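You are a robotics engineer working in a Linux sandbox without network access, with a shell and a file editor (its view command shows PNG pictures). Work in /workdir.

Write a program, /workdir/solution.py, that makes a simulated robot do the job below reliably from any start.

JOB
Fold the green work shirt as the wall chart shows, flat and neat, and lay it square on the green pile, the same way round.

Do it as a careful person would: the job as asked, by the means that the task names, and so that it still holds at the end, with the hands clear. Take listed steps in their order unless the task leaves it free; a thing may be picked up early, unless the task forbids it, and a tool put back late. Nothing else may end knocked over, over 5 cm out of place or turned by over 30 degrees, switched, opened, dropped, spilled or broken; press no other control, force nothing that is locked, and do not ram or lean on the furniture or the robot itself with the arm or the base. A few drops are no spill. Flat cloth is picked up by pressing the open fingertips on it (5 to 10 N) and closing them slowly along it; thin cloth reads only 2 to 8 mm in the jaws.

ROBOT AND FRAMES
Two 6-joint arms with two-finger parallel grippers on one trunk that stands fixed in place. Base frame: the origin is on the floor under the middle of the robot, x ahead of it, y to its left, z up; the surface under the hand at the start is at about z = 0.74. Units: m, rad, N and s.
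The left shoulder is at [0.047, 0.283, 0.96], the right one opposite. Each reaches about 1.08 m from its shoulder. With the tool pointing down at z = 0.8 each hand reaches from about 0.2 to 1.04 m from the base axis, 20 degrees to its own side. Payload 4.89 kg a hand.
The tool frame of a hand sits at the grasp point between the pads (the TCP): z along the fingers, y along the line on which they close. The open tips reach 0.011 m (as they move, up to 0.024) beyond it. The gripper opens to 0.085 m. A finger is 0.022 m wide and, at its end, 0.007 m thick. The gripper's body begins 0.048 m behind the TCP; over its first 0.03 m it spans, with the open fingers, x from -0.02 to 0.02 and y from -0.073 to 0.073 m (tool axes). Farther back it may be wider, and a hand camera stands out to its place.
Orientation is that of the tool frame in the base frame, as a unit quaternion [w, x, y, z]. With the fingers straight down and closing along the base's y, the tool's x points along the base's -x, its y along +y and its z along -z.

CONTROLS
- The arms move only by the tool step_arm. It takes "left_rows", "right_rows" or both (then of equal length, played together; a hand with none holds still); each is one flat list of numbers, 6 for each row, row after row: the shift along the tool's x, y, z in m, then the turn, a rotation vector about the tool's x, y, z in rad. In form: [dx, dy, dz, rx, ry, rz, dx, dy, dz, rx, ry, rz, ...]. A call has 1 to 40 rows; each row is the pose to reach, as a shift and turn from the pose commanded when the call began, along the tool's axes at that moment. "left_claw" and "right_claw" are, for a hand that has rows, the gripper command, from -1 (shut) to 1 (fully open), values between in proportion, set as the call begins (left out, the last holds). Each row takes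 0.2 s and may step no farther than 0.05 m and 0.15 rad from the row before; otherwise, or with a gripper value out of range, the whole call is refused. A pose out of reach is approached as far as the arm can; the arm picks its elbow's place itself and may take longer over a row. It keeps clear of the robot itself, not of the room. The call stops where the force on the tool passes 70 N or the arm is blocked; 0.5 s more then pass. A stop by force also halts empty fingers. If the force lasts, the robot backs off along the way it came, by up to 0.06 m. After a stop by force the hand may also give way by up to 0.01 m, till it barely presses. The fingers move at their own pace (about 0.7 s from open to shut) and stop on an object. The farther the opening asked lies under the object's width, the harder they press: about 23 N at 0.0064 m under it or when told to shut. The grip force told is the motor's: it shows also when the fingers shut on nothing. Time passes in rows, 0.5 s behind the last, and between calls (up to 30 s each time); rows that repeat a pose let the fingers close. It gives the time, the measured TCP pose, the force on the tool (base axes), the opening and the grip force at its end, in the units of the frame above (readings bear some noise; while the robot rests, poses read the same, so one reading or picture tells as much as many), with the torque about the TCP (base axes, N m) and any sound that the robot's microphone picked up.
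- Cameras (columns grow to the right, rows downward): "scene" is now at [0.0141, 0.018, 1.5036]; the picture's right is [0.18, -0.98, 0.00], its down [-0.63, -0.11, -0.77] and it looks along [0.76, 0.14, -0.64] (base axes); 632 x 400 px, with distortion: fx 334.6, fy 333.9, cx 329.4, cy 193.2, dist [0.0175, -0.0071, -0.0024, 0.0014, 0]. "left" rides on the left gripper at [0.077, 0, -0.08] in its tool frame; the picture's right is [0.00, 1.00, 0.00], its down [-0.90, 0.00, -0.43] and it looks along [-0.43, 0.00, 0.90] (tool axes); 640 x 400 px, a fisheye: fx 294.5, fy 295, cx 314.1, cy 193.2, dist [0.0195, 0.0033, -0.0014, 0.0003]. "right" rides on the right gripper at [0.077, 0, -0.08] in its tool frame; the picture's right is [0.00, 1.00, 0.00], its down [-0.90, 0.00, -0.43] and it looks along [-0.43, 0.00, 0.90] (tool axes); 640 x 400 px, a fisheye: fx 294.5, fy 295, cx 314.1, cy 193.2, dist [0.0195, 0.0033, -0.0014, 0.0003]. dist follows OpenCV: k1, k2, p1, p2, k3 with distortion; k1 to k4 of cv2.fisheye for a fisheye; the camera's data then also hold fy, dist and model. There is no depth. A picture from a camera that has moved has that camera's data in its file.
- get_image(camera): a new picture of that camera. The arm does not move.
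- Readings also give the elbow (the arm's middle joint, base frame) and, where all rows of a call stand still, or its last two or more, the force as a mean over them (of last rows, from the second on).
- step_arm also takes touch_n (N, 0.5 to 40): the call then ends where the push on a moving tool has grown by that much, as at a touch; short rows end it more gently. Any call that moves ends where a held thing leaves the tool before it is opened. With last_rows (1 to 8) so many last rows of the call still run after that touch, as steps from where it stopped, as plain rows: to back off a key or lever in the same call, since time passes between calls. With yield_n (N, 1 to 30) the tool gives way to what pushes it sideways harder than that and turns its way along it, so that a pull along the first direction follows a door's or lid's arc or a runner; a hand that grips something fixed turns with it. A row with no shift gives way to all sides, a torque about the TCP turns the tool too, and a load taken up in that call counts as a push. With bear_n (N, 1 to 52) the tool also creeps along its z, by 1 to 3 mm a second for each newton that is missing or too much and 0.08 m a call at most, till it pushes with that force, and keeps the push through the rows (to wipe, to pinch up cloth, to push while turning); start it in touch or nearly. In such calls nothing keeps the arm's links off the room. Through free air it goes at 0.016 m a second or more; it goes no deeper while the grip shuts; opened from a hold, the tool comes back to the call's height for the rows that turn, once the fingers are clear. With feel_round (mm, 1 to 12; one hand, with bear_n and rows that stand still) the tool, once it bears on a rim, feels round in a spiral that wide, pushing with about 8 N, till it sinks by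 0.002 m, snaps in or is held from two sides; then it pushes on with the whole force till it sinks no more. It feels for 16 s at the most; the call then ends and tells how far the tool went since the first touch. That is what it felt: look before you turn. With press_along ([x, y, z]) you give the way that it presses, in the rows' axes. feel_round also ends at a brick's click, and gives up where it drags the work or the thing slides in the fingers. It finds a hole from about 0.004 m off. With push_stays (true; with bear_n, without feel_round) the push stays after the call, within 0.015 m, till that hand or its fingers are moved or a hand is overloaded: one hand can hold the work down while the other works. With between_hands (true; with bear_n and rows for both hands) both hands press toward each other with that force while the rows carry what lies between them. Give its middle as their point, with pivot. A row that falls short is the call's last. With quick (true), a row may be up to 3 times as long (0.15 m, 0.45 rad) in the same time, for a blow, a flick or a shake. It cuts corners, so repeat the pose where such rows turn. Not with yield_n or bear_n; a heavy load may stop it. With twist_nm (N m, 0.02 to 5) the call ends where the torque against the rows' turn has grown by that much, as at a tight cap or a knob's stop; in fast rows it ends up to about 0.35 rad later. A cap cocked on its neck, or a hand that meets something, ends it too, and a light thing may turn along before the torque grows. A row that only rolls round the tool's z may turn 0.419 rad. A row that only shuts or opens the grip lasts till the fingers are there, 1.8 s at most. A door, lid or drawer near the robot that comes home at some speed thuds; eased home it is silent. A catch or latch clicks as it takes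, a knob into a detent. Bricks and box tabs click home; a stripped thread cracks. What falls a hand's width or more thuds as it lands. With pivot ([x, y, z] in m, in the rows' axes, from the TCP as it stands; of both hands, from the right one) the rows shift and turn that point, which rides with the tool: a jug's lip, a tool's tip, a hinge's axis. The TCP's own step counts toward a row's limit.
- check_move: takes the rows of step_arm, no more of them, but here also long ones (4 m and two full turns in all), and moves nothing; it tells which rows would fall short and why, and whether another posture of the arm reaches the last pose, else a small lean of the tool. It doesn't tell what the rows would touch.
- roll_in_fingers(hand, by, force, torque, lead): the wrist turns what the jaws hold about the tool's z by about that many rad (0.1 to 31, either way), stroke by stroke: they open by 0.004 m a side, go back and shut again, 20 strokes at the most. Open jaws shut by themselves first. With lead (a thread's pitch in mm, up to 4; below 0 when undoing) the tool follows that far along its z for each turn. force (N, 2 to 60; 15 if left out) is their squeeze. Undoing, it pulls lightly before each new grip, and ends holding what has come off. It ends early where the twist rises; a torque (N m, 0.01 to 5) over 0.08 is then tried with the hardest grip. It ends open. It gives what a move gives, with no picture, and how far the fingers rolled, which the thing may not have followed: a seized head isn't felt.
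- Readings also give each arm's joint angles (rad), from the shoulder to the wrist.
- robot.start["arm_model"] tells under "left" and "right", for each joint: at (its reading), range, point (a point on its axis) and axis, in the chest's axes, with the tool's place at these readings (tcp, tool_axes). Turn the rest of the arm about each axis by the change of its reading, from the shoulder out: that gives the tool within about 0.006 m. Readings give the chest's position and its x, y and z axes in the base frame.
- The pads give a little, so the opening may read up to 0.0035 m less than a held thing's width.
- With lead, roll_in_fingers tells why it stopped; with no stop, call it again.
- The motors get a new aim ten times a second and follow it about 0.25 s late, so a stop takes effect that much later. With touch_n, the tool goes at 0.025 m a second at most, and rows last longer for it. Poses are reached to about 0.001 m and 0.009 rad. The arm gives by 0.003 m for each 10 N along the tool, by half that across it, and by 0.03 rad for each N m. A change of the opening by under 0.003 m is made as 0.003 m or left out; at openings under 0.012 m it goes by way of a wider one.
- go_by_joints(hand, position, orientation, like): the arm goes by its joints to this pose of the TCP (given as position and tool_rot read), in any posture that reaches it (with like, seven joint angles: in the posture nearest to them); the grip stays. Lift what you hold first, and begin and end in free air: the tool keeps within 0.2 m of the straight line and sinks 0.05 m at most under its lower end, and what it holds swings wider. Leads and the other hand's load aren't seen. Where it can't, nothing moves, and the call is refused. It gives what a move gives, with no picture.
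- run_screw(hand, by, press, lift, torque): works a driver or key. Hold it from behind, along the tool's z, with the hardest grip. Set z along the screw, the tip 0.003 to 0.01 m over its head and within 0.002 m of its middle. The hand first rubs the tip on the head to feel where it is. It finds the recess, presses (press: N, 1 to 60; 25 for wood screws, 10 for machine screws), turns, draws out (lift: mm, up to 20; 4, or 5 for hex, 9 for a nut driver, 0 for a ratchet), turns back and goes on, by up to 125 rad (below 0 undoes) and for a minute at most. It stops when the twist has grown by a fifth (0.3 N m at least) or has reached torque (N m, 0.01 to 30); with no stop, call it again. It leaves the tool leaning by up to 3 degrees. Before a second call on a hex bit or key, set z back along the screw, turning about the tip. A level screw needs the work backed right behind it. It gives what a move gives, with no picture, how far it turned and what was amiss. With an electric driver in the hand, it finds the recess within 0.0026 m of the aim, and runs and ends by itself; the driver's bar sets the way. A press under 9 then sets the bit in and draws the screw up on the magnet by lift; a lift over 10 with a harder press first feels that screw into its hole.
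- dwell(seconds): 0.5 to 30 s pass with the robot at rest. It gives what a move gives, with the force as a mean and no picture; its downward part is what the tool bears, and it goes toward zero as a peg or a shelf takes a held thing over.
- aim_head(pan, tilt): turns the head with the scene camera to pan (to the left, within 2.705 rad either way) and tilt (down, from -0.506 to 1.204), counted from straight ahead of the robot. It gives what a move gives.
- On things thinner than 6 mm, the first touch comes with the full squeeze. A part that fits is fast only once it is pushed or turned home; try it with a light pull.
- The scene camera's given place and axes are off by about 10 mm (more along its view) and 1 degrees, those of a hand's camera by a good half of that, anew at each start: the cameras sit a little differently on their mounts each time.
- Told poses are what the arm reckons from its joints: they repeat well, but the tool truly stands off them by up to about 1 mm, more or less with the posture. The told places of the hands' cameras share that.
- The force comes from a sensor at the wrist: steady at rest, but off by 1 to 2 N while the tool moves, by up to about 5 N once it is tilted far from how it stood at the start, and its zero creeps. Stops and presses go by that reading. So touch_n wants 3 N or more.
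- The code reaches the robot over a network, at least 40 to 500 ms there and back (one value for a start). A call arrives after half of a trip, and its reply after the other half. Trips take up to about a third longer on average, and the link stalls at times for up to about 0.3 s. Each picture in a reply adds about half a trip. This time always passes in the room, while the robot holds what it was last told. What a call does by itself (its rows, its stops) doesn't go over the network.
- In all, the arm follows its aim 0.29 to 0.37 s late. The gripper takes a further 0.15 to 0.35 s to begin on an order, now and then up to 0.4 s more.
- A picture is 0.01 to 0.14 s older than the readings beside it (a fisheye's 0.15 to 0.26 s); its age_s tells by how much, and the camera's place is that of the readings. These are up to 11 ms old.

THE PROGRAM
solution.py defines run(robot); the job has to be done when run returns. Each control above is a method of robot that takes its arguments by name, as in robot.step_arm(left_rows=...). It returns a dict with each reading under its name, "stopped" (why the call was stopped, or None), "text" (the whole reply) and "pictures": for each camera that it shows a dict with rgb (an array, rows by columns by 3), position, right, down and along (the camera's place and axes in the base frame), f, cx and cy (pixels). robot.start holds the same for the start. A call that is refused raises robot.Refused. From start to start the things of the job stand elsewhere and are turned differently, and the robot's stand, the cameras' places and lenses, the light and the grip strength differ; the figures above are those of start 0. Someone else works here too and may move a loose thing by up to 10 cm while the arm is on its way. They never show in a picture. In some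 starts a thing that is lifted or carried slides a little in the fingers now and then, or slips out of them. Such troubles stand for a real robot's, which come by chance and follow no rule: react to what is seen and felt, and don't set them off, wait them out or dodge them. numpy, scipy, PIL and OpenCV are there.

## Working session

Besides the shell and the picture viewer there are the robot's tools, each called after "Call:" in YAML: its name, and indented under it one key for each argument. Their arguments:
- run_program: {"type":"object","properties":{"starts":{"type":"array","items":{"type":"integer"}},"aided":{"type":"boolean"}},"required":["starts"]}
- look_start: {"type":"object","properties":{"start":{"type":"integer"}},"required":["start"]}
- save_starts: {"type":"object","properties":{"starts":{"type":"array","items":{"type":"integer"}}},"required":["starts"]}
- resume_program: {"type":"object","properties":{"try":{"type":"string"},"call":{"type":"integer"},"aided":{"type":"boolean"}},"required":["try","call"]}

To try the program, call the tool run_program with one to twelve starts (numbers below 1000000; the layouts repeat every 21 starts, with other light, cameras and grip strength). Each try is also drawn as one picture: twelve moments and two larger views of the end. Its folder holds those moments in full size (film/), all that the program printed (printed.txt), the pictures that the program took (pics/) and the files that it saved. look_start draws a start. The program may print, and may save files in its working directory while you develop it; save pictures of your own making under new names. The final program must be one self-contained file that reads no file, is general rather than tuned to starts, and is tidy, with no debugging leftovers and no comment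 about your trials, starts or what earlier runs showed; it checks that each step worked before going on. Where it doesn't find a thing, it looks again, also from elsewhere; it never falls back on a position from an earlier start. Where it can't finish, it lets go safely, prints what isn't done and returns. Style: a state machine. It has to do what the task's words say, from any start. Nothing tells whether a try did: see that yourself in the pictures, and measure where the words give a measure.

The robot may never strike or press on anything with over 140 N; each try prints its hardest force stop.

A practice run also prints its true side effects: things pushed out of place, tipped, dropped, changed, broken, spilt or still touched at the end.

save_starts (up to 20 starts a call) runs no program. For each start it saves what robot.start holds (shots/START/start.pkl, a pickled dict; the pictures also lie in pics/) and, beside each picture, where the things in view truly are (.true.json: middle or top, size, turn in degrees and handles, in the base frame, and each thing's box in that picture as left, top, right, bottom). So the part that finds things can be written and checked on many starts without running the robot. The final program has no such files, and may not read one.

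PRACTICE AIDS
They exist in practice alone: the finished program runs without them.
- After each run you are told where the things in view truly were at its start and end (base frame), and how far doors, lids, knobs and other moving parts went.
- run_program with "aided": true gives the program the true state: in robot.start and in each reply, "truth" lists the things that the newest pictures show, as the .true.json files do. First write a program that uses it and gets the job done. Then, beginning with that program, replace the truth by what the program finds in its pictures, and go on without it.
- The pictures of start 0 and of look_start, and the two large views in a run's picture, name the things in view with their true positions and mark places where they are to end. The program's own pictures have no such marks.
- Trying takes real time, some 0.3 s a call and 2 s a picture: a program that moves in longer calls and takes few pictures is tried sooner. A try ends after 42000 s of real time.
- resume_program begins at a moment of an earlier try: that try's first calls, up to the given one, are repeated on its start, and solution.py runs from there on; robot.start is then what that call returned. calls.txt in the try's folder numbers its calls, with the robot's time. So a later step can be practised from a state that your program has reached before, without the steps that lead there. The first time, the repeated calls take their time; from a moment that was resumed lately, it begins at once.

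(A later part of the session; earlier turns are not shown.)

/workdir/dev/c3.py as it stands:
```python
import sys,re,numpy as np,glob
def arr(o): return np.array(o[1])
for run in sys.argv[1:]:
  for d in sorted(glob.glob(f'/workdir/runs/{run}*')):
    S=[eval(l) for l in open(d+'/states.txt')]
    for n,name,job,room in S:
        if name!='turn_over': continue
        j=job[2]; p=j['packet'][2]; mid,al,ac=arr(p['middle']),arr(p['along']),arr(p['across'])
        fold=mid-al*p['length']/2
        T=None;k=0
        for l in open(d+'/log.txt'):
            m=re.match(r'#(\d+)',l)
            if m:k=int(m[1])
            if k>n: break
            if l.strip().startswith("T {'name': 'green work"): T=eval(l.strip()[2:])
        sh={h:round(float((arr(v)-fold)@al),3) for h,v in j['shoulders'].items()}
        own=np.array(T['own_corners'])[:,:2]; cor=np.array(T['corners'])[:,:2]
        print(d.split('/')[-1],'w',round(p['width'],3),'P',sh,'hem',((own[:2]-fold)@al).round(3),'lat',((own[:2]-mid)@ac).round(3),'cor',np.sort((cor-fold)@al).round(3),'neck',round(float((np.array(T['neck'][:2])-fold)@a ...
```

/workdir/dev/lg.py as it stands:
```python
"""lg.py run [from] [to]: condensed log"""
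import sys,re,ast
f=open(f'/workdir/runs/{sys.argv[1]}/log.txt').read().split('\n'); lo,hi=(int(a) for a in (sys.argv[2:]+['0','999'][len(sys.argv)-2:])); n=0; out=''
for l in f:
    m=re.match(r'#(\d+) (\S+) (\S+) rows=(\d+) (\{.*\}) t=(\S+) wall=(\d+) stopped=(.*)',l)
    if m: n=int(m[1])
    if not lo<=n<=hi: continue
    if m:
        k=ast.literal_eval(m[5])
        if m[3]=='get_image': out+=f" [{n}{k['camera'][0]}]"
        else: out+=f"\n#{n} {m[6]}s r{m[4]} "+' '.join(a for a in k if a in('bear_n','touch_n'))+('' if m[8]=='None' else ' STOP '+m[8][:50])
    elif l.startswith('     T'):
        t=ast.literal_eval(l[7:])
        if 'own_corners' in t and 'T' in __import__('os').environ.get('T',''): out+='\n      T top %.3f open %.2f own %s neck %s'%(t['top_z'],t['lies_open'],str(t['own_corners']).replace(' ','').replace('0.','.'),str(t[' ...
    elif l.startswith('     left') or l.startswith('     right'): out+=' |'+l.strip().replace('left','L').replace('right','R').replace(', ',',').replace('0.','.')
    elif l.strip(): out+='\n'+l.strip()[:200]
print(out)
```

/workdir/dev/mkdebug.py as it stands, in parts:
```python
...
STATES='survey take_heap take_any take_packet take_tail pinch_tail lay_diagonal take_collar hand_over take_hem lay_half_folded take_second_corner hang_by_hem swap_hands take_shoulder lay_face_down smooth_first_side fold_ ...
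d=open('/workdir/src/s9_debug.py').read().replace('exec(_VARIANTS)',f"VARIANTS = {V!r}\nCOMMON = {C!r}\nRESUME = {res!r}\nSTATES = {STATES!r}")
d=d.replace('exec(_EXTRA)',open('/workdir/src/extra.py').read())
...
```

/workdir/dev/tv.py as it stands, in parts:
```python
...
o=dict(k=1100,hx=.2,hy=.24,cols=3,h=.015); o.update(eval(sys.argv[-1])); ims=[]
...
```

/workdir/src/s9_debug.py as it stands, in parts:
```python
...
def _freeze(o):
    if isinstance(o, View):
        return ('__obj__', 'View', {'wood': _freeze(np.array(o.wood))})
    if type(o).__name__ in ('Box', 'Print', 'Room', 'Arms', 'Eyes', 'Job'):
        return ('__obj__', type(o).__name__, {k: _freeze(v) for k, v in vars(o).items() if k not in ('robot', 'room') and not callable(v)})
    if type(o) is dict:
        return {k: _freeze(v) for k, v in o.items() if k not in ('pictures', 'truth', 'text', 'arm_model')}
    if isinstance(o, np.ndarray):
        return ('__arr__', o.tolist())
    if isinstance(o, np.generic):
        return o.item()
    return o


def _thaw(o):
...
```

Call:
run_program:
  starts: [22,23,30,32,35,26,28,31,21,34,36,39]
  aided: true

```text
start 22: the program ran to its end; ended at 314 s after 149 calls; force stops 0; side effects: tee pile was pushed out of place; picture: runs/017_start22/film.png
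truly, at the start (base frame, m): green work shirt middle [0.713, -0.326, 0.781], its own corners (two of the hem, then the upper outer ends) [[0.576, -0.284, 0.742], [0.713, -0.307, 0.741], [0.628, -0.404, 0.743], [0.642, -0.248, 0.741]], the middle of its top edge [0.853, -0.333, 0.749], 13% lying open; brass bushing middle [0.53, 0.105, 0.75], turned -90.0 degrees; red clamp middle [0.65, 0.105, 0.749], turned -90.0 degrees; black pulley middle [0.585, 0.175, 0.749], turned -90.0 degrees; bracket middle [0.47, 0.175, 0.749], turned -90.0 degrees; nylon wheel middle [0.71, 0.175, 0.75], turned -90.0 degrees; blue box inner wall middle [0.595, 0.252, 0.741], turned to -0.0 degrees (shut 90.0, open 0.0); blue box wall top middle [0.595, 0.279, 0.741], turned to -0.0 degrees (shut 90.0, open 0.0); blue box front wall middle [0.595, 0.307, 0.741], turned to -0.0 degrees (shut 90.0, open 0.0); blue box left front ear middle [0.479, 0.306, 0.741], turned to -0.0 degrees (shut 90.0, open 0.0); blue box right front ear middle [0.711, 0.306, 0.741], turned to -0.0 degrees (shut 90.0, open 0.0)
truly, at the end (base frame, m): green work shirt middle [0.489, -0.744, 0.792], its own corners (two of the hem, then the upper outer ends) [[0.651, -0.657, 0.781], [0.665, -0.821, 0.789], [0.497, -0.721, 0.784], [0.454, -0.74, 0.794]], the middle of its top edge [0.674, -0.718, 0.781], 29% lying open; folded green shirt middle [0.527, -0.751, 0.769], turned -87.0 degrees; folded green shirt middle [0.546, -0.74, 0.749], turned -89.0 degrees
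truly, parts that move: blue box inner wall turns from 90 (shut) to 0 (open) degrees: -0 at the start, -0 to -0 on the way, -0 at the end; blue box wall top turns from 90 (shut) to 0 (open) degrees: -0 at the start, -0 to -0 on the way, -0 at the end; blue box front wall turns from 90 (shut) to 0 (open) degrees: -0 at the start, -0 to -0 on the way, -0 at the end; blue box left front ear turns from 90 (shut) to 0 (open) degrees: -0 at the start, -0 to -0 on the way, -0 at the end; blue box right front ear turns from 90 (shut) to 0 (open) degrees: -0 at the start, -0 to -0 on the way, -0 at the end; blue box left side turns from 90 (shut) to 0 (open) degrees: 0 at the start, 0 to 0 on the way, 0 at the end; blue box right side turns from 90 (shut) to 0 (open) degrees: 0 at the start, 0 to 0 on the way, 0 at the end
stopped before return_pile
The shirt lies folded on the pile.
Not done: the pile is not back in its place.

start 23: the program ran to its end; ended at 202 s after 126 calls; force stops 0; side effects: none; picture: runs/017_start23/film.png
truly, at the start (base frame, m): green work shirt middle [0.659, -0.344, 0.781], its own corners (two of the hem, then the upper outer ends) [[0.534, -0.275, 0.742], [0.663, -0.326, 0.741], [0.56, -0.403, 0.743], [0.606, -0.254, 0.741]], the middle of its top edge [0.795, -0.38, 0.749], 13% lying open; red clamp middle [0.55, 0.105, 0.749], turned -90.0 degrees; brass bushing middle [0.43, 0.105, 0.75], turned -90.0 degrees; nylon wheel middle [0.61, 0.175, 0.75], turned -90.0 degrees; black pulley middle [0.485, 0.175, 0.749], turned -90.0 degrees; folded green shirt middle [0.565, -0.752, 0.769], turned -77.0 degrees; bracket middle [0.37, 0.175, 0.749], turned -90.0 degrees; folded green shirt middle [0.577, -0.74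, 0.749], turned -79.0 degrees; blue box inner wall middle [0.495, 0.252, 0.741], turned to -0.0 degrees (shut 90.0, open 0.0)
truly, at the end (base frame, m): green work shirt middle [0.517, -0.75, 0.789], its own corners (two of the hem, then the upper outer ends) [[0.542, -0.814, 0.783], [0.725, -0.851, 0.778], [0.548, -0.791, 0.785], [0.409, -0.651, 0.741]], the middle of its top edge [0.708, -0.671, 0.781], 32% lying open; folded green shirt middle [0.579, -0.745, 0.769], turned -69.0 degrees; folded green shirt middle [0.592, -0.747, 0.749], turned -71.0 degrees
truly, parts that move: blue box inner wall turns from 90 (shut) to 0 (open) degrees: -0 at the start, -0 to -0 on the way, -0 at the end; blue box wall top turns from 90 (shut) to 0 (open) degrees: -0 at the start, -0 to -0 on the way, -0 at the end; blue box front wall turns from 90 (shut) to 0 (open) degrees: -0 at the start, -0 to -0 on the way, -0 at the end; blue box right front ear turns from 90 (shut) to 0 (open) degrees: -0 at the start, -0 to -0 on the way, -0 at the end; blue box left front ear turns from 90 (shut) to 0 (open) degrees: -0 at the start, -0 to -0 on the way, -0 at the end; blue box left side turns from 90 (shut) to 0 (open) degrees: 0 at the start, 0 to 0 on the way, 0 at the end; blue box right side turns from 90 (shut) to 0 (open) degrees: 0 at the start, 0 to 0 on the way, 0 at the end
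The shirt lies folded on the pile.

start 30: the program ran to its end; ended at 246 s after 144 calls; force stops 0; side effects: none; picture: runs/017_start30/film.png
truly, at the start (base frame, m): green work shirt middle [0.812, -0.308, 0.781], its own corners (two of the hem, then the upper outer ends) [[0.67, -0.324, 0.742], [0.805, -0.291, 0.741], [0.765, -0.414, 0.743], [0.717, -0.265, 0.741]], the middle of its top edge [0.944, -0.259, 0.749], 13% lying open; brass bushing middle [0.58, 0.055, 0.75], turned -90.0 degrees; bracket middle [0.52, 0.125, 0.749], turned -90.0 degrees; black pulley middle [0.635, 0.125, 0.749], turned -90.0 degrees; red clamp middle [0.7, 0.055, 0.749], turned -90.0 degrees; blue box inner wall middle [0.645, 0.202, 0.741], turned to -0.0 degrees (shut 90.0, open 0.0); nylon wheel middle [0.76, 0.125, 0.75], turned -90.0 degrees; blue box wall top middle [0.645, 0.229, 0.741], turned to -0.0 degrees (shut 90.0, open 0.0); blue box left front ear middle [0.529, 0.256, 0.741], turned to -0.0 degrees (shut 90.0, open 0.0); blue box front wall middle [0.645, 0.257, 0.741], turned to -0.0 degrees (shut 90.0, open 0.0); blue box right front ear middle [0.761, 0.256, 0.741], turned to -0.0 degrees (shut 90.0, open 0.0)
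truly, at the end (base frame, m): green work shirt middle [0.723, -0.747, 0.796], its own corners (two of the hem, then the upper outer ends) [[0.907, -0.669, 0.788], [0.599, -0.675, 0.781], [0.773, -0.721, 0.791], [0.77, -0.821, 0.785]], the middle of its top edge [0.909, -0.758, 0.781], 26% lying open; folded green shirt middle [0.761, -0.778, 0.769], turned -82.0 degrees; folded green shirt middle [0.746, -0.761, 0.749], turned -84.0 degrees
truly, parts that move: blue box inner wall turns from 90 (shut) to 0 (open) degrees: -0 at the start, -0 to -0 on the way, -0 at the end; blue box wall top turns from 90 (shut) to 0 (open) degrees: -0 at the start, -0 to -0 on the way, -0 at the end; blue box left front ear turns from 90 (shut) to 0 (open) degrees: -0 at the start, -0 to -0 on the way, -0 at the end; blue box front wall turns from 90 (shut) to 0 (open) degrees: -0 at the start, -0 to -0 on the way, -0 at the end; blue box right front ear turns from 90 (shut) to 0 (open) degrees: -0 at the start, -0 to -0 on the way, -0 at the end; blue box left side turns from 90 (shut) to 0 (open) degrees: 0 at the start, 0 to 0 on the way, 0 at the end; blue box right side turns from 90 (shut) to 0 (open) degrees: 0 at the start, 0 to 0 on the way, 0 at the end
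return_pile: the right hand fell short of its aim
The shirt lies folded on the pile.

start 32: the program ran to its end; ended at 226 s after 129 calls; force stops 0; side effects: none; picture: runs/017_start32/film.png
truly, at the start (base frame, m): green work shirt middle [0.762, -0.218, 0.781], its own corners (two of the hem, then the upper outer ends) [[0.623, -0.189, 0.742], [0.76, -0.2, 0.741], [0.684, -0.304, 0.743], [0.685, -0.147, 0.741]], the middle of its top edge [0.902, -0.213, 0.749], 13% lying open; folded green shirt middle [0.731, -0.606, 0.769], turned -76.0 degrees; folded green shirt middle [0.744, -0.595, 0.749], turned -79.0 degrees; brass bushing middle [0.53, 0.205, 0.75], turned -90.0 degrees; red clamp middle [0.65, 0.205, 0.749], turned -90.0 degrees; black pulley middle [0.585, 0.275, 0.749], turned -90.0 degrees; bracket middle [0.47, 0.275, 0.749], turned -90.0 degrees; nylon wheel middle [0.71, 0.275, 0.75], turned -90.0 degrees; blue box inner wall middle [0.595, 0.352, 0.741], turned to -0.0 degrees (shut 90.0, open 0.0)
truly, at the end (base frame, m): green work shirt middle [0.699, -0.623, 0.797], its own corners (two of the hem, then the upper outer ends) [[0.635, -0.605, 0.836], [0.884, -0.657, 0.782], [0.684, -0.604, 0.796], [0.702, -0.492, 0.78]], the middle of its top edge [0.882, -0.535, 0.781], 28% lying open; folded green shirt middle [0.727, -0.591, 0.769], turned -72.0 degrees; folded green shirt middle [0.74, -0.586, 0.749], turned -75.0 degrees; black pulley middle [0.585, 0.275, 0.749], turned -90.0 degrees; blue box inner wall middle [0.595, 0.352, 0.741], turned to -0.0 degrees (shut 90.0, open 0.0); blue box wall top middle [0.595, 0.379, 0.741], turned to -0.0 degrees (shut 90.0, open 0.0); bracket middle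 [0.47, 0.275, 0.749], turned -90.0 degrees; blue box front wall middle [0.595, 0.407, 0.741], turned to -0.0 degrees (shut 90.0, open 0.0)
truly, parts that move: blue box inner wall turns from 90 (shut) to 0 (open) degrees: -0 at the start, -0 to -0 on the way, -0 at the end; blue box wall top turns from 90 (shut) to 0 (open) degrees: -0 at the start, -0 to -0 on the way, -0 at the end; blue box right front ear turns from 90 (shut) to 0 (open) degrees: -0 at the start, -0 to -0 on the way, -0 at the end; blue box left front ear turns from 90 (shut) to 0 (open) degrees: -0 at the start, -0 to -0 on the way, -0 at the end; blue box front wall turns from 90 (shut) to 0 (open) degrees: -0 at the start, -0 to -0 on the way, -0 at the end; blue box left side turns from 90 (shut) to 0 (open) degrees: 0 at the start, 0 to 0 on the way, 0 at the end; blue box right side turns from 90 (shut) to 0 (open) degrees: 0 at the start, 0 to 0 on the way, 0 at the end
return_pile: the right hand fell short of its aim
The shirt lies folded on the pile.

start 35: the program ran to its end; ended at 199 s after 116 calls; force stops 0; side effects: none; picture: runs/017_start35/film.png
truly, at the start (base frame, m): green work shirt middle [0.648, -0.079, 0.781], its own corners (two of the hem, then the upper outer ends) [[0.508, -0.049, 0.742], [0.646, -0.061, 0.741], [0.57, -0.164, 0.743], [0.571, -0.007, 0.741]], the middle of its top edge [0.788, -0.074, 0.749], 13% lying open; folded green shirt middle [0.462, -0.44, 0.769], turned -91.0 degrees; folded green shirt middle [0.479, -0.438, 0.749], turned -94.0 degrees; red clamp middle [0.5, 0.355, 0.749], turned -90.0 degrees; nylon wheel middle [0.56, 0.425, 0.75], turned -90.0 degrees; brass bushing middle [0.38, 0.355,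 0.75], turned -90.0 degrees
truly, at the end (base frame, m): green work shirt middle [0.427, -0.431, 0.791], its own corners (two of the hem, then the upper outer ends) [[0.596, -0.391, 0.785], [0.599, -0.502, 0.789], [0.451, -0.388, 0.79], [0.367, -0.447, 0.791]], the middle of its top edge [0.61, -0.428, 0.783], 27% lying open; folded green shirt middle [0.462, -0.44, 0.769], turned -91.0 degrees; folded green shirt middle [0.479, -0.438, 0.749], turned -94.0 degrees
truly, parts that move: blue box right front ear turns from 90 (shut) to 0 (open) degrees: -0 at the start, -0 to -0 on the way, -0 at the end; blue box inner wall turns from 90 (shut) to 0 (open) degrees: -0 at the start, -0 to -0 on the way, -0 at the end; blue box wall top turns from 90 (shut) to 0 (open) degrees: -0 at the start, -0 to -0 on the way, -0 at the end; blue box left front ear turns from 90 (shut) to 0 (open) degrees: -0 at the start, -0 to -0 on the way, -0 at the end; blue box front wall turns from 90 (shut) to 0 (open) degrees: -0 at the start, -0 to -0 on the way, -0 at the end; blue box right side turns from 90 (shut) to 0 (open) degrees: 0 at the start, 0 to 0 on the way, 0 at the end; blue box left side turns from 90 (shut) to 0 (open) degrees: 0 at the start, 0 to 0 on the way, 0 at the end
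The shirt lies folded on the pile.

start 26: the program ran to its end; ended at 142 s after 68 calls; force stops 0; side effects: work tee is still touched; picture: runs/017_start26/film.png
truly, at the start (base frame, m): green work shirt middle [0.572, 0.045, 0.781], its own corners (two of the hem, then the upper outer ends) [[0.432, 0.071, 0.742], [0.57, 0.063, 0.741], [0.496, -0.042, 0.743], [0.493, 0.115, 0.741]], the middle of its top edge [0.712, 0.054, 0.749], 13% lying open; folded green shirt middle [0.464, -0.38, 0.769], turned -90.0 degrees; red clamp middle [0.45, 0.405, 0.749], turned -90.0 degrees; folded green shirt middle [0.481, -0.376, 0.749], turned -92.0 degrees; nylon wheel middle [0.51, 0.475, 0.75], turned -90.0 degrees; brass bushing middle [0.33, 0.405, 0.75], turned -90.0 degrees; black pulley middle [0.385, 0.475, 0.749], turned -90.0 degrees
truly, at the end (base frame, m): green work shirt middle [0.498, 0.018, 0.75], its own corners (two of the hem, then the upper outer ends) [[0.469, 0.377, 0.747], [0.603, 0.361, 0.801], [0.459, -0.133, 0.768], [0.551, -0.184, 0.747]], the middle of its top edge [0.519, -0.278, 0.781], 51% lying open; nylon wheel middle [0.51, 0.475, 0.75], turned -90.0 degrees; red clamp middle [0.45, 0.405, 0.749], turned -90.0 degrees; black pulley middle [0.385, 0.475, 0.749], turned -90.0 degrees; blue box right front ear middle [0.511, 0.606, 0.741], turned to -0.0 degrees (shut 90.0, open 0.0); brass bushing middle [0.33, 0.405, 0.75], turned -90.0 degrees; blue box inner wall middle [0.395, 0.552, 0.741], turned to -0.0 degrees (shut 90.0, open 0.0); blue box wall top middle [0.395, 0.579, 0.741], turned to -0.0 degrees (shut 90.0, open 0.0); blue box front wall middle [0.395, 0.607, 0.741], turned to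 -0.0 degrees (shut 90.0, open 0.0); bracket middle [0.27, 0.475, 0.749], turned -90.0 degrees; blue box right side middle [0.511, 0.718, 0.741], turned to 0.0 degrees (shut 90.0, open 0.0); blue box left front ear middle [0.279, 0.606, 0.741], turned to -0.0 degrees (shut 90.0, open 0.0); blue box middle [0.395, 0.718, 0.741], turned 0.0 degrees
truly, parts that move: blue box inner wall turns from 90 (shut) to 0 (open) degrees: -0 at the start, -0 to -0 on the way, -0 at the end; blue box wall top turns from 90 (shut) to 0 (open) degrees: -0 at the start, -0 to -0 on the way, -0 at the end; blue box right front ear turns from 90 (shut) to 0 (open) degrees: -0 at the start, -0 to -0 on the way, -0 at the end; blue box front wall turns from 90 (shut) to 0 (open) degrees: -0 at the start, -0 to -0 on the way, -0 at the end; blue box left front ear turns from 90 (shut) to 0 (open) degrees: -0 at the start, -0 to -0 on the way, -0 at the end; blue box right side turns from 90 (shut) to 0 (open) degrees: 0 at the start, 0 to 0 on the way, 0 at the end; blue box left side turns from 90 (shut) to 0 (open) degrees: 0 at the start, 0 to 0 on the way, 0 at the end
fold_hem_up: the left hand fell short of its aim
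hand_over: stopped in row 10 (left hand): the arm was blocked (arm near the other arm); the commanded pose is now the measured one
stopped before take_tail
Not done: the shirt does not lie folded on the pile.

start 28: the program ran to its end; ended at 128 s after 63 calls; force stops 0; side effects: none; picture: runs/017_start28/film.png
truly, at the start (base frame, m): green work shirt middle [0.591, 0.063, 0.781], its own corners (two of the hem, then the upper outer ends) [[0.484, 0.157, 0.742], [0.599, 0.079, 0.741], [0.482, 0.026, 0.743], [0.559, 0.163, 0.741]], the middle of its top edge [0.716, -0.001, 0.749], 13% lying open; red clamp middle [0.5, 0.505, 0.749], turned -90.0 degrees; nylon wheel middle [0.56, 0.575, 0.75], turned -90.0 degrees; brass bushing middle [0.38, 0.505, 0.75], turned -90.0 degrees; black pulley middle [0.435, 0.575, 0.749], turned -90.0 degrees; blue box inner wall middle [0.445, 0.652, 0.741], turned to -0.0 degrees (shut 90.0, open 0.0); bracket middle [0.32, 0.575, 0.749], turned -90.0 degrees; blue box wall top middle [0.445, 0.679, 0.741], turned to -0.0 degrees (shut 90.0, open 0.0); blue box right front ear middle [0.561, 0.706, 0.741], turned to -0.0 degrees (shut 90.0, open 0.0); folded green shirt middle [0.503, -0.384, 0.769], turned -91.0 degrees; blue box front wall middle [0.445, 0.707, 0.741], turned to -0.0 degrees (shut 90.0, open 0.0); folded green shirt middle [0.52, -0.382, 0.749], turned -94.0 degrees
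truly, at the end (base frame, m): green work shirt middle [0.501, 0.079, 0.747], its own corners (two of the hem, then the upper outer ends) [[0.486, 0.436, 0.748], [0.57, 0.436, 0.754], [0.454, -0.079, 0.768], [0.543, -0.11, 0.748]], the middle of its top edge [0.51, -0.221, 0.742], 52% lying open
truly, parts that move: blue box inner wall turns from 90 (shut) to 0 (open) degrees: -0 at the start, -0 to -0 on the way, -0 at the end; blue box wall top turns from 90 (shut) to 0 (open) degrees: -0 at the start, -0 to -0 on the way, -0 at the end; blue box right front ear turns from 90 (shut) to 0 (open) degrees: -0 at the start, -0 to -0 on the way, -0 at the end; blue box front wall turns from 90 (shut) to 0 (open) degrees: -0 at the start, -0 to -0 on the way, -0 at the end; blue box left front ear turns from 90 (shut) to 0 (open) degrees: -0 at the start, -0 to -0 on the way, -0 at the end; blue box right side turns from 90 (shut) to 0 (open) degrees: 0 at the start, 0 to 0 on the way, 0 at the end; blue box left side turns from 90 (shut) to 0 (open) degrees: 0 at the start, 0 to 0 on the way, 0 at the end
ended in fold_hem_up the cloth is out of reach
Not done: the shirt does not lie folded on the pile.

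start 31: the program ran to its end; ended at 134 s after 68 calls; force stops 0; side effects: work tee is still touched; picture: runs/017_start31/film.png
truly, at the start (base frame, m): green work shirt middle [0.555, 0.058, 0.781], its own corners (two of the hem, then the upper outer ends) [[0.429, 0.125, 0.742], [0.558, 0.076, 0.741], [0.456, -0.002, 0.743], [0.501, 0.148, 0.741]], the middle of its top edge [0.691, 0.023, 0.749], 13% lying open; folded green shirt middle [0.56, -0.416, 0.769], turned -70.0 degrees; folded green shirt middle [0.57, -0.41, 0.749], turned -73.0 degrees; nylon wheel middle [0.51, 0.475, 0.75], turned -90.0 degrees; red clamp middle [0.45, 0.405, 0.749], turned -90.0 degrees
truly, at the end (base frame, m): green work shirt middle [0.487, 0.022, 0.748], its own corners (two of the hem, then the upper outer ends) [[0.455, 0.382, 0.757], [0.599, 0.354, 0.806], [0.439, -0.14, 0.754], [0.535, -0.171, 0.745]], the middle of its top edge [0.496, -0.282, 0.756], 53% lying open; nylon wheel middle [0.51, 0.475, 0.75], turned -90.0 degrees; red clamp middle [0.45, 0.405, 0.749], turned -90.0 degrees; black pulley middle [0.385, 0.475, 0.749], turned -90.0 degrees; blue box right front ear middle [0.511, 0.606, 0.741], turned to -0.0 degrees (shut 90.0, open 0.0); brass bushing middle [0.33, 0.405, 0.75], turned -90.0 degrees; blue box inner wall middle [0.395, 0.552, 0.741], turned to -0.0 degrees (shut 90.0, open 0.0); blue box wall top middle [0.395, 0.579, 0.741], turned to -0.0 degrees (shut 90.0, open 0.0); blue box front wall middle [0.395, 0.607, 0.741], turned to -0.0 degrees (shut 90.0, open 0.0); bracket middle [0.27, 0.475, 0.749], turned -90.0 degrees; blue box right side middle [0.511, 0.718, 0.741], turned to 0.0 degrees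 (shut 90.0, open 0.0); blue box left front ear middle [0.279, 0.606, 0.741], turned to -0.0 degrees (shut 90.0, open 0.0); blue box middle [0.395, 0.718, 0.741], turned 0.0 degrees
truly, parts that move: blue box inner wall turns from 90 (shut) to 0 (open) degrees: -0 at the start, -0 to -0 on the way, -0 at the end; blue box wall top turns from 90 (shut) to 0 (open) degrees: -0 at the start, -0 to -0 on the way, -0 at the end; blue box right front ear turns from 90 (shut) to 0 (open) degrees: -0 at the start, -0 to -0 on the way, -0 at the end; blue box front wall turns from 90 (shut) to 0 (open) degrees: -0 at the start, -0 to -0 on the way, -0 at the end; blue box left front ear turns from 90 (shut) to 0 (open) degrees: -0 at the start, -0 to -0 on the way, -0 at the end; blue box right side turns from 90 (shut) to 0 (open) degrees: 0 at the start, 0 to 0 on the way, 0 at the end; blue box left side turns from 90 (shut) to 0 (open) degrees: 0 at the start, 0 to 0 on the way, 0 at the end
fold_hem_up: the left hand fell short of its aim
hand_over: stopped in row 10 (left hand): the arm was blocked (arm near the other arm); the commanded pose is now the measured one
stopped before take_tail
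Not done: the shirt does not lie folded on the pile.

start 21: the program ran to its end; ended at 161 s after 89 calls; force stops 0; side effects: tee pile was pushed out of place; picture: runs/017_start21/film.png
truly, at the start (base frame, m): green work shirt middle [0.707, 0.034, 0.781], its own corners (two of the hem, then the upper outer ends) [[0.564, 0.043, 0.742], [0.702, 0.052, 0.741], [0.642, -0.062, 0.743], [0.62, 0.093, 0.741]], the middle of its top edge [0.844, 0.06, 0.749], 13% lying open; red clamp middle [0.6, 0.455, 0.749], turned -90.0 degrees; nylon wheel middle [0.66, 0.525, 0.75], turned -90.0 degrees; folded green shirt middle [0.68, -0.424, 0.769], turned -95.0 degrees; folded green shirt middle [0.697, -0.427, 0.749], turned -98.0 degrees; black pulley middle [0.535, 0.525, 0.749], turned -90.0 degrees; brass bushing middle [0.48, 0.455, 0.75], turned -90.0 degrees; blue box inner wall middle [0.545, 0.602, 0.741], turned to -0.0 degrees (shut 90.0, open 0.0)
truly, at the end (base frame, m): green work shirt middle [0.491, 0.205, 0.751], its own corners (two of the hem, then the upper outer ends) [[0.417, 0.069, 0.75], [0.595, 0.066, 0.751], [0.43, 0.166, 0.761], [0.544, 0.121, 0.747]], the middle of its top edge [0.511, 0.013, 0.742], 30% lying open; folded green shirt middle [0.692, -0.204, 0.769], turned -92.0 degrees
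truly, parts that move: blue box inner wall turns from 90 (shut) to 0 (open) degrees: -0 at the start, -0 to -0 on the way, -0 at the end; blue box wall top turns from 90 (shut) to 0 (open) degrees: -0 at the start, -0 to -0 on the way, -0 at the end; blue box front wall turns from 90 (shut) to 0 (open) degrees: -0 at the start, -0 to -0 on the way, -0 at the end; blue box left front ear turns from 90 (shut) to 0 (open) degrees: -0 at the start, -0 to -0 on the way, -0 at the end; blue box right front ear turns from 90 (shut) to 0 (open) degrees: -0 at the start, -0 to -0 on the way, -0 at the end; blue box left side turns from 90 (shut) to 0 (open) degrees: 0 at the start, 0 to 0 on the way, 0 at the end; blue box right side turns from 90 (shut) to 0 (open) degrees: 0 at the start, 0 to 0 on the way, 0 at the end
ended in measure_packet the packet is not in sight
Not done: the shirt does not lie folded on the pile.
Not done: the pile is not back in its place.

start 34: the program ran to its end; ended at 185 s after 113 calls; force stops 0; side effects: none; picture: runs/017_start34/film.png
truly, at the start (base frame, m): green work shirt middle [0.682, 0.032, 0.781], its own corners (two of the hem, then the upper outer ends) [[0.54, 0.017, 0.742], [0.675, 0.049, 0.741], [0.635, -0.073, 0.743], [0.587, 0.077, 0.741]], the middle of its top edge [0.814, 0.081, 0.749], 13% lying open; red clamp middle [0.55, 0.405, 0.749], turned -90.0 degrees; folded green shirt middle [0.559, -0.473, 0.769], turned -83.0 degrees; brass bushing middle [0.43, 0.405, 0.75], turned -90.0 degrees; nylon wheel middle [0.61, 0.475, 0.75], turned -90.0 degrees; folded green shirt middle [0.573, -0.459, 0.749], turned -85.0 degrees; black pulley middle [0.485, 0.475, 0.749], turned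 -90.0 degrees
truly, at the end (base frame, m): green work shirt middle [0.513, -0.496, 0.793], its own corners (two of the hem, then the upper outer ends) [[0.559, -0.532, 0.798], [0.693, -0.527, 0.787], [0.541, -0.488, 0.78], [0.48, -0.348, 0.78]], the middle of its top edge [0.705, -0.459, 0.781], 31% lying open; folded green shirt middle [0.559, -0.473, 0.769], turned -83.0 degrees; folded green shirt middle [0.573, -0.459, 0.749], turned -85.0 degrees
truly, parts that move: blue box right front ear turns from 90 (shut) to 0 (open) degrees: -0 at the start, -0 to -0 on the way, -0 at the end; blue box inner wall turns from 90 (shut) to 0 (open) degrees: -0 at the start, -0 to -0 on the way, -0 at the end; blue box wall top turns from 90 (shut) to 0 (open) degrees: -0 at the start, -0 to -0 on the way, -0 at the end; blue box front wall turns from 90 (shut) to 0 (open) degrees: -0 at the start, -0 to -0 on the way, -0 at the end; blue box left front ear turns from 90 (shut) to 0 (open) degrees: -0 at the start, -0 to -0 on the way, -0 at the end; blue box left side turns from 90 (shut) to 0 (open) degrees: 0 at the start, 0 to 0 on the way, 0 at the end; blue box right side turns from 90 (shut) to 0 (open) degrees: 0 at the start, 0 to 0 on the way, 0 at the end
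The shirt lies folded on the pile.

start 36: the program ran to its end; ended at 58 s after 30 calls; force stops 0; side effects: work tee is still touched; picture: runs/017_start36/film.png
truly, at the start (base frame, m): green work shirt middle [0.67, -0.039, 0.781], its own corners (two of the hem, then the upper outer ends) [[0.533, 0.003, 0.742], [0.67, -0.02, 0.741], [0.585, -0.117, 0.743], [0.599, 0.039, 0.741]], the middle of its top edge [0.81, -0.046, 0.749], 13% lying open; red clamp middle [0.55, 0.405, 0.749], turned -90.0 degrees; folded green shirt middle [0.667, -0.446, 0.769], turned -94.0 degrees; folded green shirt middle [0.684, -0.448, 0.749], turned -96.0 degrees; nylon wheel middle [0.61, 0.475, 0.75], turned -90.0 degrees; brass bushing middle [0.43, 0.405, 0.75], turned -90.0 degrees; black pulley middle [0.485, 0.475, 0.749], turned -90.0 degrees
truly, at the end (base frame, m): green work shirt middle [0.571, -0.044, 0.755], its own corners (two of the hem, then the upper outer ends) [[0.295, 0.173, 0.857], [0.275, -0.164, 0.692], [0.753, -0.309, 0.763], [0.727, 0.165, 0.766]], the middle of its top edge [0.851, -0.02, 0.742], 70% lying open; brass bushing middle [0.43, 0.405, 0.75], turned -90.0 degrees; bracket middle [0.37, 0.475, 0.749], turned -90.0 degrees; red clamp middle [0.55, 0.405, 0.749], turned -90.0 degrees; black pulley middle [0.485, 0.475, 0.749], turned -90.0 degrees
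truly, parts that move: blue box right front ear turns from 90 (shut) to 0 (open) degrees: -0 at the start, -0 to -0 on the way, -0 at the end
take_shoulder: the shoulder does not lie open
stopped before take_tail
Not done: the shirt does not lie folded on the pile.

start 39: the program ran to its end; ended at 147 s after 68 calls; force stops 0; side effects: work tee is still touched; picture: runs/017_start39/film.png
truly, at the start (base frame, m): green work shirt middle [0.717, 0.029, 0.781], its own corners (two of the hem, then the upper outer ends) [[0.591, 0.096, 0.742], [0.72, 0.047, 0.741], [0.619, -0.032, 0.743], [0.662, 0.119, 0.741]], the middle of its top edge [0.853, -0.004, 0.749], 13% lying open; folded green shirt middle [0.599, -0.332, 0.769], turned -91.0 degrees; folded green shirt middle [0.616, -0.33, 0.749], turned -93.0 degrees; red clamp middle [0.6, 0.455, 0.749], turned -90.0 degrees; brass bushing middle [0.48, 0.455, 0.75], turned -90.0 degrees; black pulley middle [0.535, 0.525, 0.749], turned -90.0 degrees; nylon wheel middle [0.66, 0.525, 0.75], turned -90.0 degrees; bracket middle [0.42, 0.525, 0.749], turned -90.0 degrees
truly, at the end (base frame, m): green work shirt middle [0.738, -0.022, 0.765], its own corners (two of the hem, then the upper outer ends) [[0.459, 0.128, 0.742], [0.66, -0.078, 0.741], [0.753, -0.074, 0.741], [0.745, 0.026, 0.741]], the middle of its top edge [0.835, -0.015, 0.741], 23% lying open; brass bushing middle [0.48, 0.455, 0.75], turned -90.0 degrees; red clamp middle [0.6, 0.455, 0.749], turned -90.0 degrees; folded green shirt middle [0.616, -0.33, 0.749], turned -93.0 degrees; folded green shirt middle [0.599, -0.332, 0.769], turned -91.0 degrees; bracket middle [0.42, 0.525, 0.749], turned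 -90.0 degrees
truly, parts that move: blue box inner wall turns from 90 (shut) to 0 (open) degrees: -0 at the start, -0 to -0 on the way, -0 at the end; blue box wall top turns from 90 (shut) to 0 (open) degrees: -0 at the start, -0 to -0 on the way, -0 at the end; blue box front wall turns from 90 (shut) to 0 (open) degrees: -0 at the start, -0 to -0 on the way, -0 at the end; blue box left front ear turns from 90 (shut) to 0 (open) degrees: -0 at the start, -0 to -0 on the way, -0 at the end; blue box right front ear turns from 90 (shut) to 0 (open) degrees: -0 at the start, -0 to -0 on the way, -0 at the end; blue box left side turns from 90 (shut) to 0 (open) degrees: 0 at the start, 0 to 0 on the way, 0 at the end; blue box right side turns from 90 (shut) to 0 (open) degrees: 0 at the start, 0 to 0 on the way, 0 at the end; blue box right back ear turns from 90 (shut) to 0 (open) degrees: 0 at the start, 0 to 0 on the way, 0 at the end
fold_hem_up: the left hand fell short of its aim
stopped before take_any
Not done: the shirt does not lie folded on the pile.
```

```bash
cd /workdir/dev && python c3.py 017 && for s in 22 23 30 32 35 34; do echo "== $s"; grep -h "=====\|UNLIKE" ../runs/017_start$s/log.txt | sed 's/===== //' | tr '\n' ';' | sed 's/.*fold_second_side/fold_second_side/' | cut -c1-420; echo; python lg.py 017_start$s | sed -n '/===== turn_over/,/===== smooth_chest/p' | grep "^#" | sed -n '1,4p' | cut -c1-150; done; cat ../runs/017_start22/printed.txt
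```

```text
stopped before return_pile
The shirt lies folded on the pile.
Not done: the pile is not back in its place.Traceback (most recent call last):
  File "/workdir/dev/c3.py", line 5, in <module>
    S=[eval(l) for l in open(d+'/states.txt')]
       ~~~~^^^
  File "<string>", line 1, in <module>
NameError: name 'array' is not defined. Did you forget to import 'array'?
```

```bash
cd /workdir/dev && grep -ln "eval(l)" *.py; sed -i 's/eval(l)/eval(l,{"array":lambda x:("__arr__",x)})/' c3.py mkdebug.py fin.py tv.py 2>/dev/null; python - <<'E'
s=open('/workdir/src/s9_debug.py').read()
s=s.replace("    if isinstance(o, np.ndarray):\n        return ('__arr__'","    if type(o) in (tuple, list):\n        return [_freeze(v) for v in o]\n    if isinstance(o, np.ndarray):\n        return ('__arr__'")
s=s.replace("    if type(o) is dict:\n        return {k: _thaw(v) for k, v in o.items()}","    if type(o) in (tuple, list):\n        return [_thaw(v) for v in o]\n    if type(o) is dict:\n        return {k: _thaw(v) for k, v in o.items()}")
open('/workdir/src/s9_debug.py','w').write(s)
E
python c3.py 017; for s in 22 23 30 32 35 34; do echo "== $s"; grep -h "=====\|UNLIKE" ../runs/017_start$s/log.txt | sed 's/===== //' | tr '\n' ';' | sed 's/.*fold_second_side/fold_second_side/' | cut -c1-420; echo; python lg.py 017_start$s | sed -n '/===== turn_over/,/===== smooth_chest/p' | grep "^#" | sed -n '1,4p' | sed 's/\[[-.0-9]*,[-.0-9]*,\([.0-9]*\)\] F \[[-.0-9]*,[-.0-9]*,/z\1 F/g' | cut -c1-100; done
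```

```text
c3.py
fin.py
mkdebug.py
017_start22 w 0.278 P {'left': 0.357, 'right': 0.348} hem [0.315 0.314] lat [-0.088  0.085] cor [0.009 0.01  0.337 0.346] neck 0.354
017_start23 w 0.291 P {'left': 0.349, 'right': 0.337} hem [0.308 0.296] lat [-0.031  0.149] cor [0.007 0.01  0.333 0.339] neck 0.348
017_start30 w 0.263 P {'left': 0.339, 'right': 0.352} hem [0.323 0.262] lat [-0.088  0.072] cor [0.006 0.008 0.311 0.343] neck 0.343
017_start32 w 0.281 P {'left': 0.357, 'right': 0.352} hem [0.303 0.308] lat [-0.029  0.112] cor [0.008 0.009 0.351 0.354] neck 0.357
017_start34 w 0.28 P {'left': 0.352, 'right': 0.352} hem [0.308 0.316] lat [-0.064  0.071] cor [0.01  0.015 0.333 0.341] neck 0.352
017_start35 w 0.277 P {'left': 0.35, 'right': 0.352} hem [0.318 0.315] lat [-0.054  0.068] cor [0.011 0.016 0.315 0.346] neck 0.348
== 22
fold_second_side 120.0;fold_hem_up 139.7;measure_packet 157.2;make_room 162.9;measure_packet 175.2;make_room 181.0;measure_packet 192.0;fetch_pile 197.8;measure_packet 213.0;fetch_pile 217.0;measure_packet 231.1;turn_over 234.9;smooth_chest 258.8;check 280.6;UNLIKE the shirt does not lie square on the pile;return_pile 294.6;return_pile 312.9;

#109 240.2s r9  |L z.7653 F.2] w .068 |R z.7662 F.5] w .0684
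#110 241.5s r1 bear_n |L z.7631 F-.1] w .068 |R z.7643 F1.7] w .0684
#111 244.9s r1 bear_n |L z.7681 F5.8] w .0059 |R z.7693 F7.4] w .0076 [112l] [113r]
#114 252.4s r24  |L z1.1155 F-1.3] w .0056 |R z1.1192 F-.8] w .0068 [115s] [116l] [117r]
== 23
fold_second_side 84.7;fold_hem_up 102.4;measure_packet 115.8;make_room 120.5;measure_packet 129.2;fetch_pile 134.0;measure_packet 144.1;turn_over 148.1;smooth_chest 167.1;check 181.2;UNLIKE the shirt does not lie square on the pile;return_pile 190.2;return_pile 202.3;

#88 151.1s r9  |L z.7659 F3.3] w .0569 |R z.7653 F4.6] w .0566
#89 156.8s r1 bear_n |L z.769 F7.3] w .0059 |R z.7706 F6.1] w .0043 [90l] [91r]
#92 163.0s r26  |L z1.1086 F-2.8] w .0031 |R z1.1207 F-.6] w .0039 [93s] [94l] [95r]
#96 167.1s r14  |L z.8275 F-2.4] w .0031 |R z.8272 F-.2] w .0039 [97s] [98l] [99r]
== 30
fold_second_side 92.8;fold_hem_up 114.0;measure_packet 129.9;make_room 134.6;measure_packet 143.8;fetch_pile 148.6;measure_packet 161.3;fetch_pile 164.8;measure_packet 176.5;turn_over 178.9;smooth_chest 197.1;check 211.0;UNLIKE the shirt does not lie square on the pile;return_pile 220.0;return_pile 232.2;return_pile 245.4;

#99 182.8s r9  |L z.7661 F1.6] w .0562 |R z.7664 F1.6] w .0566
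#100 183.7s r1 bear_n |L z.7654 F3.4] w .0562 |R z.7652 F2.9] w .0566
#101 186.6s r1 bear_n |L z.7723 F7.7] w .007 |R z.7707 F7.4] w .0035 [102l] [103r]
#104 193.3s r24  |L z1.1119 F-1.8] w .0055 |R z1.1218 F.3] w .0031 [105s] [106l] [107r]
== 32
fold_second_side 101.3;fold_hem_up 120.1;measure_packet 139.2;make_room 144.2;measure_packet 152.6;fetch_pile 157.5;measure_packet 168.0;turn_over 171.0;smooth_chest 189.7;check 204.4;return_pile 214.2;return_pile 225.6;

#92 174.5s r9  |L z.765 F.5] w .0725 |R z.7655 F.1] w .072
#93 175.5s r1 bear_n |L z.7627 F.6] w .0725 |R z.7636 F.2] w .072
#94 179.1s r1 bear_n |L z.7707 F6.2] w .006 |R z.7702 F8.1] w .0064 [95l] [96r]
#97 185.3s r24  |L z1.1177 F-.4] w .0053 |R z1.1211 F-.7] w .0055 [98s] [99l] [100r]
== 35
fold_second_side 100.2;UNLIKE the shirt does not lie face down with one side in;fold_hem_up 118.8;measure_packet 134.0;make_room 138.7;measure_packet 147.4;turn_over 152.3;smooth_chest 171.1;check 187.1;return_pile 198.9;

#84 155.7s r9  |L z.7658 F.5] w .0645 |R z.7663 F1.2] w .0645
#85 156.7s r1 bear_n |L z.764 F1.4] w .0648 |R z.7646 F1.6] w .0645
#86 160.3s r1 bear_n |L z.7697 F7.0] w .006 |R z.77 F7.7] w .0072 [87l] [88r]
#89 166.8s r26  |L z1.1205 F-1.2] w .0048 |R z1.1196 F.7] w .0069 [90s] [91l] [92r]
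== 34
fold_second_side 92.0;UNLIKE the shirt does not lie face down with one side in;fold_hem_up 110.2;measure_packet 123.9;make_room 128.5;measure_packet 135.6;turn_over 140.4;smooth_chest 159.3;check 174.4;UNLIKE the shirt does not lie square on the pile;return_pile 184.6;

#81 143.7s r9  |L z.7669 F1.4] w .0665 |R z.7656 F.5] w .0668
#82 144.6s r1 bear_n |L z.7656 F2.3] w .0665 |R z.7635 F1.2] w .0668
#83 148.4s r1 bear_n |L z.7678 F7.0] w .004 |R z.7705 F8.0] w .008 [84l] [85r]
#86 154.4s r24  |L z1.1163 F-.4] w .0035 |R z1.1198 F-.7] w .0075 [87s] [88l] [89r]
```

```bash
cd /workdir/dev && sed -n 1,40p tv.py | cut -c1-250; for s in 22 23 30 32 34 35; do echo $s $(python lg.py 017_start$s | sed -n '1,/===== turn_over/p' | grep -o "\[[0-9]*l\] \[[0-9]*r\]" | tail -1); done
```

```text
"""tv.py run:n[:h],n ... "dict(...)" : top views (table frame, 2 cm ticks) round the packet (p) or the pile."""
from fin import *
o=dict(k=1100,hx=.2,hy=.24,cols=3,h=.015); o.update(eval(sys.argv[-1])); ims=[]
for a in sys.argv[1:-1]:
    run,ns=a.split(':'); R=Light(run,o.get('name','turn_over'),o.get('which',-1))
    for n in map(int,ns.split(',')):
        if R.state[n] in('check','return_pile'):
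            im,p=framed(R.view(n),R.room.pile,.05,o['k'],.24,.2); im=np.ascontiguousarray(np.rot90(im,-1)); H=im.shape[1]
            P=lambda a,b:(H-1-p(a,b)[1],p(a,b)[0])
            for a in(-1,1):
                for b in(-1,1): cv2.line(im,P(a*.18,b*.143),P(a*.15,b*.143),(0,255,255),1); cv2.line(im,P(a*.18,b*.143),P(a*.18,b*.113),(0,255,255),1)
            for q in R.T[n]['own_corners']+[R.T[n]['neck']]: cv2.circle(im,P(*R.room.pile.local(vec(*q[:2]))),2,(0,0,255),-1)
        else:
            b=R.job.packet; im,p=framed(R.view(n),Box(b.middle,b.angle+np.pi/2,0,0),o['h'],o['k'],.2,.24)
            for t in np.arange(-.18,.221,.02): cv2.line(im,p(.2,-t),p(.19 if round(t*100+18)%10 else .18,-t),(0,255,255),1)
            for t in(-.143,.143): cv2.line(im,p(t,.24),p(t,.2),(0,255,255),1); cv2.line(im,p(t,-.24),p(t,-.21),(0,255,255),1)
        cv2.putText(im,f"{run} #{n} top {R.T[n]['top_z']}",(4,im.shape[0]-6),0,.5,(0,255,255),1); ims.append(im)
sheet(ims,o['cols'])
22 [106l] [107r]
23 [85l] [86r]
30 [96l] [97r]
32 [89l] [90r]
34 [78l] [79r]
35 [81l] [82r]
```

```bash
cd /workdir/dev && python tv.py 017_start22:106 017_start23:85 017_start30:96 017_start32:89 017_start34:78 017_start35:81 "dict(cols=3,k=900)" && echo ok
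```

```text
ok
```

View /workdir/pics/a.png

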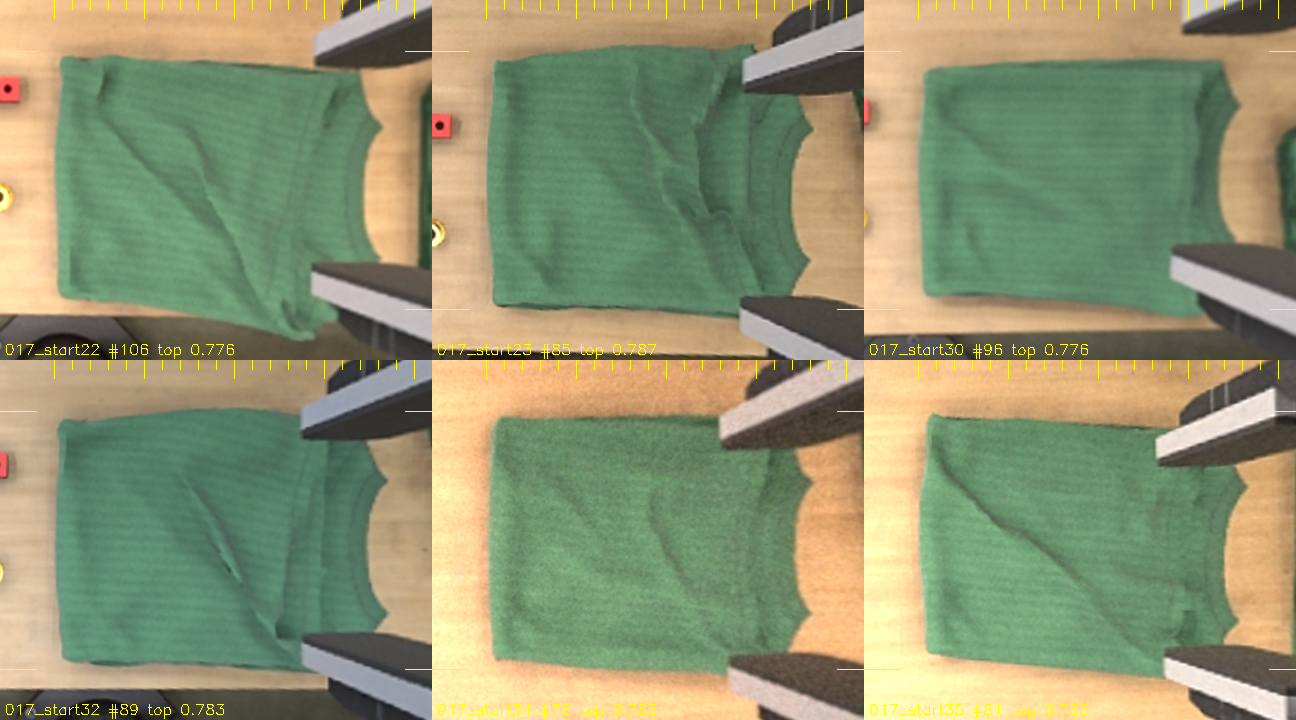

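```bash
cd /workdir/dev && python hm.py 017_start22,017_start35,017_start32,017_start34,017_start30,017_start23 "dict(cols=4,z=1.2)"
```

```text
017_start22 [137, 139, 141] top 0.034 mean z 0.013 pct 5/50/95/99 [0.01  0.023 0.032 0.041] conf 0.4
017_start35 [112, 114, 116] top 0.039 mean z 0.012 pct 5/50/95/99 [0.016 0.024 0.035 0.036] conf 0.57
017_start32 [120, 122, 124] top 0.068 mean z 0.018 pct 5/50/95/99 [0.003 0.026 0.061 0.065] conf 0.45
017_start34 [109, 111, 113] top 0.041 mean z 0.014 pct 5/50/95/99 [-0.001  0.023  0.04   0.073] conf 0.35
017_start30 [127, 129, 131] top 0.057 mean z 0.017 pct 5/50/95/99 [0.005 0.023 0.05  0.056] conf 0.47
017_start23 [115, 117, 119] top 0.045 mean z 0.01 pct 5/50/95/99 [0.002 0.023 0.042 0.044] conf 0.61
```

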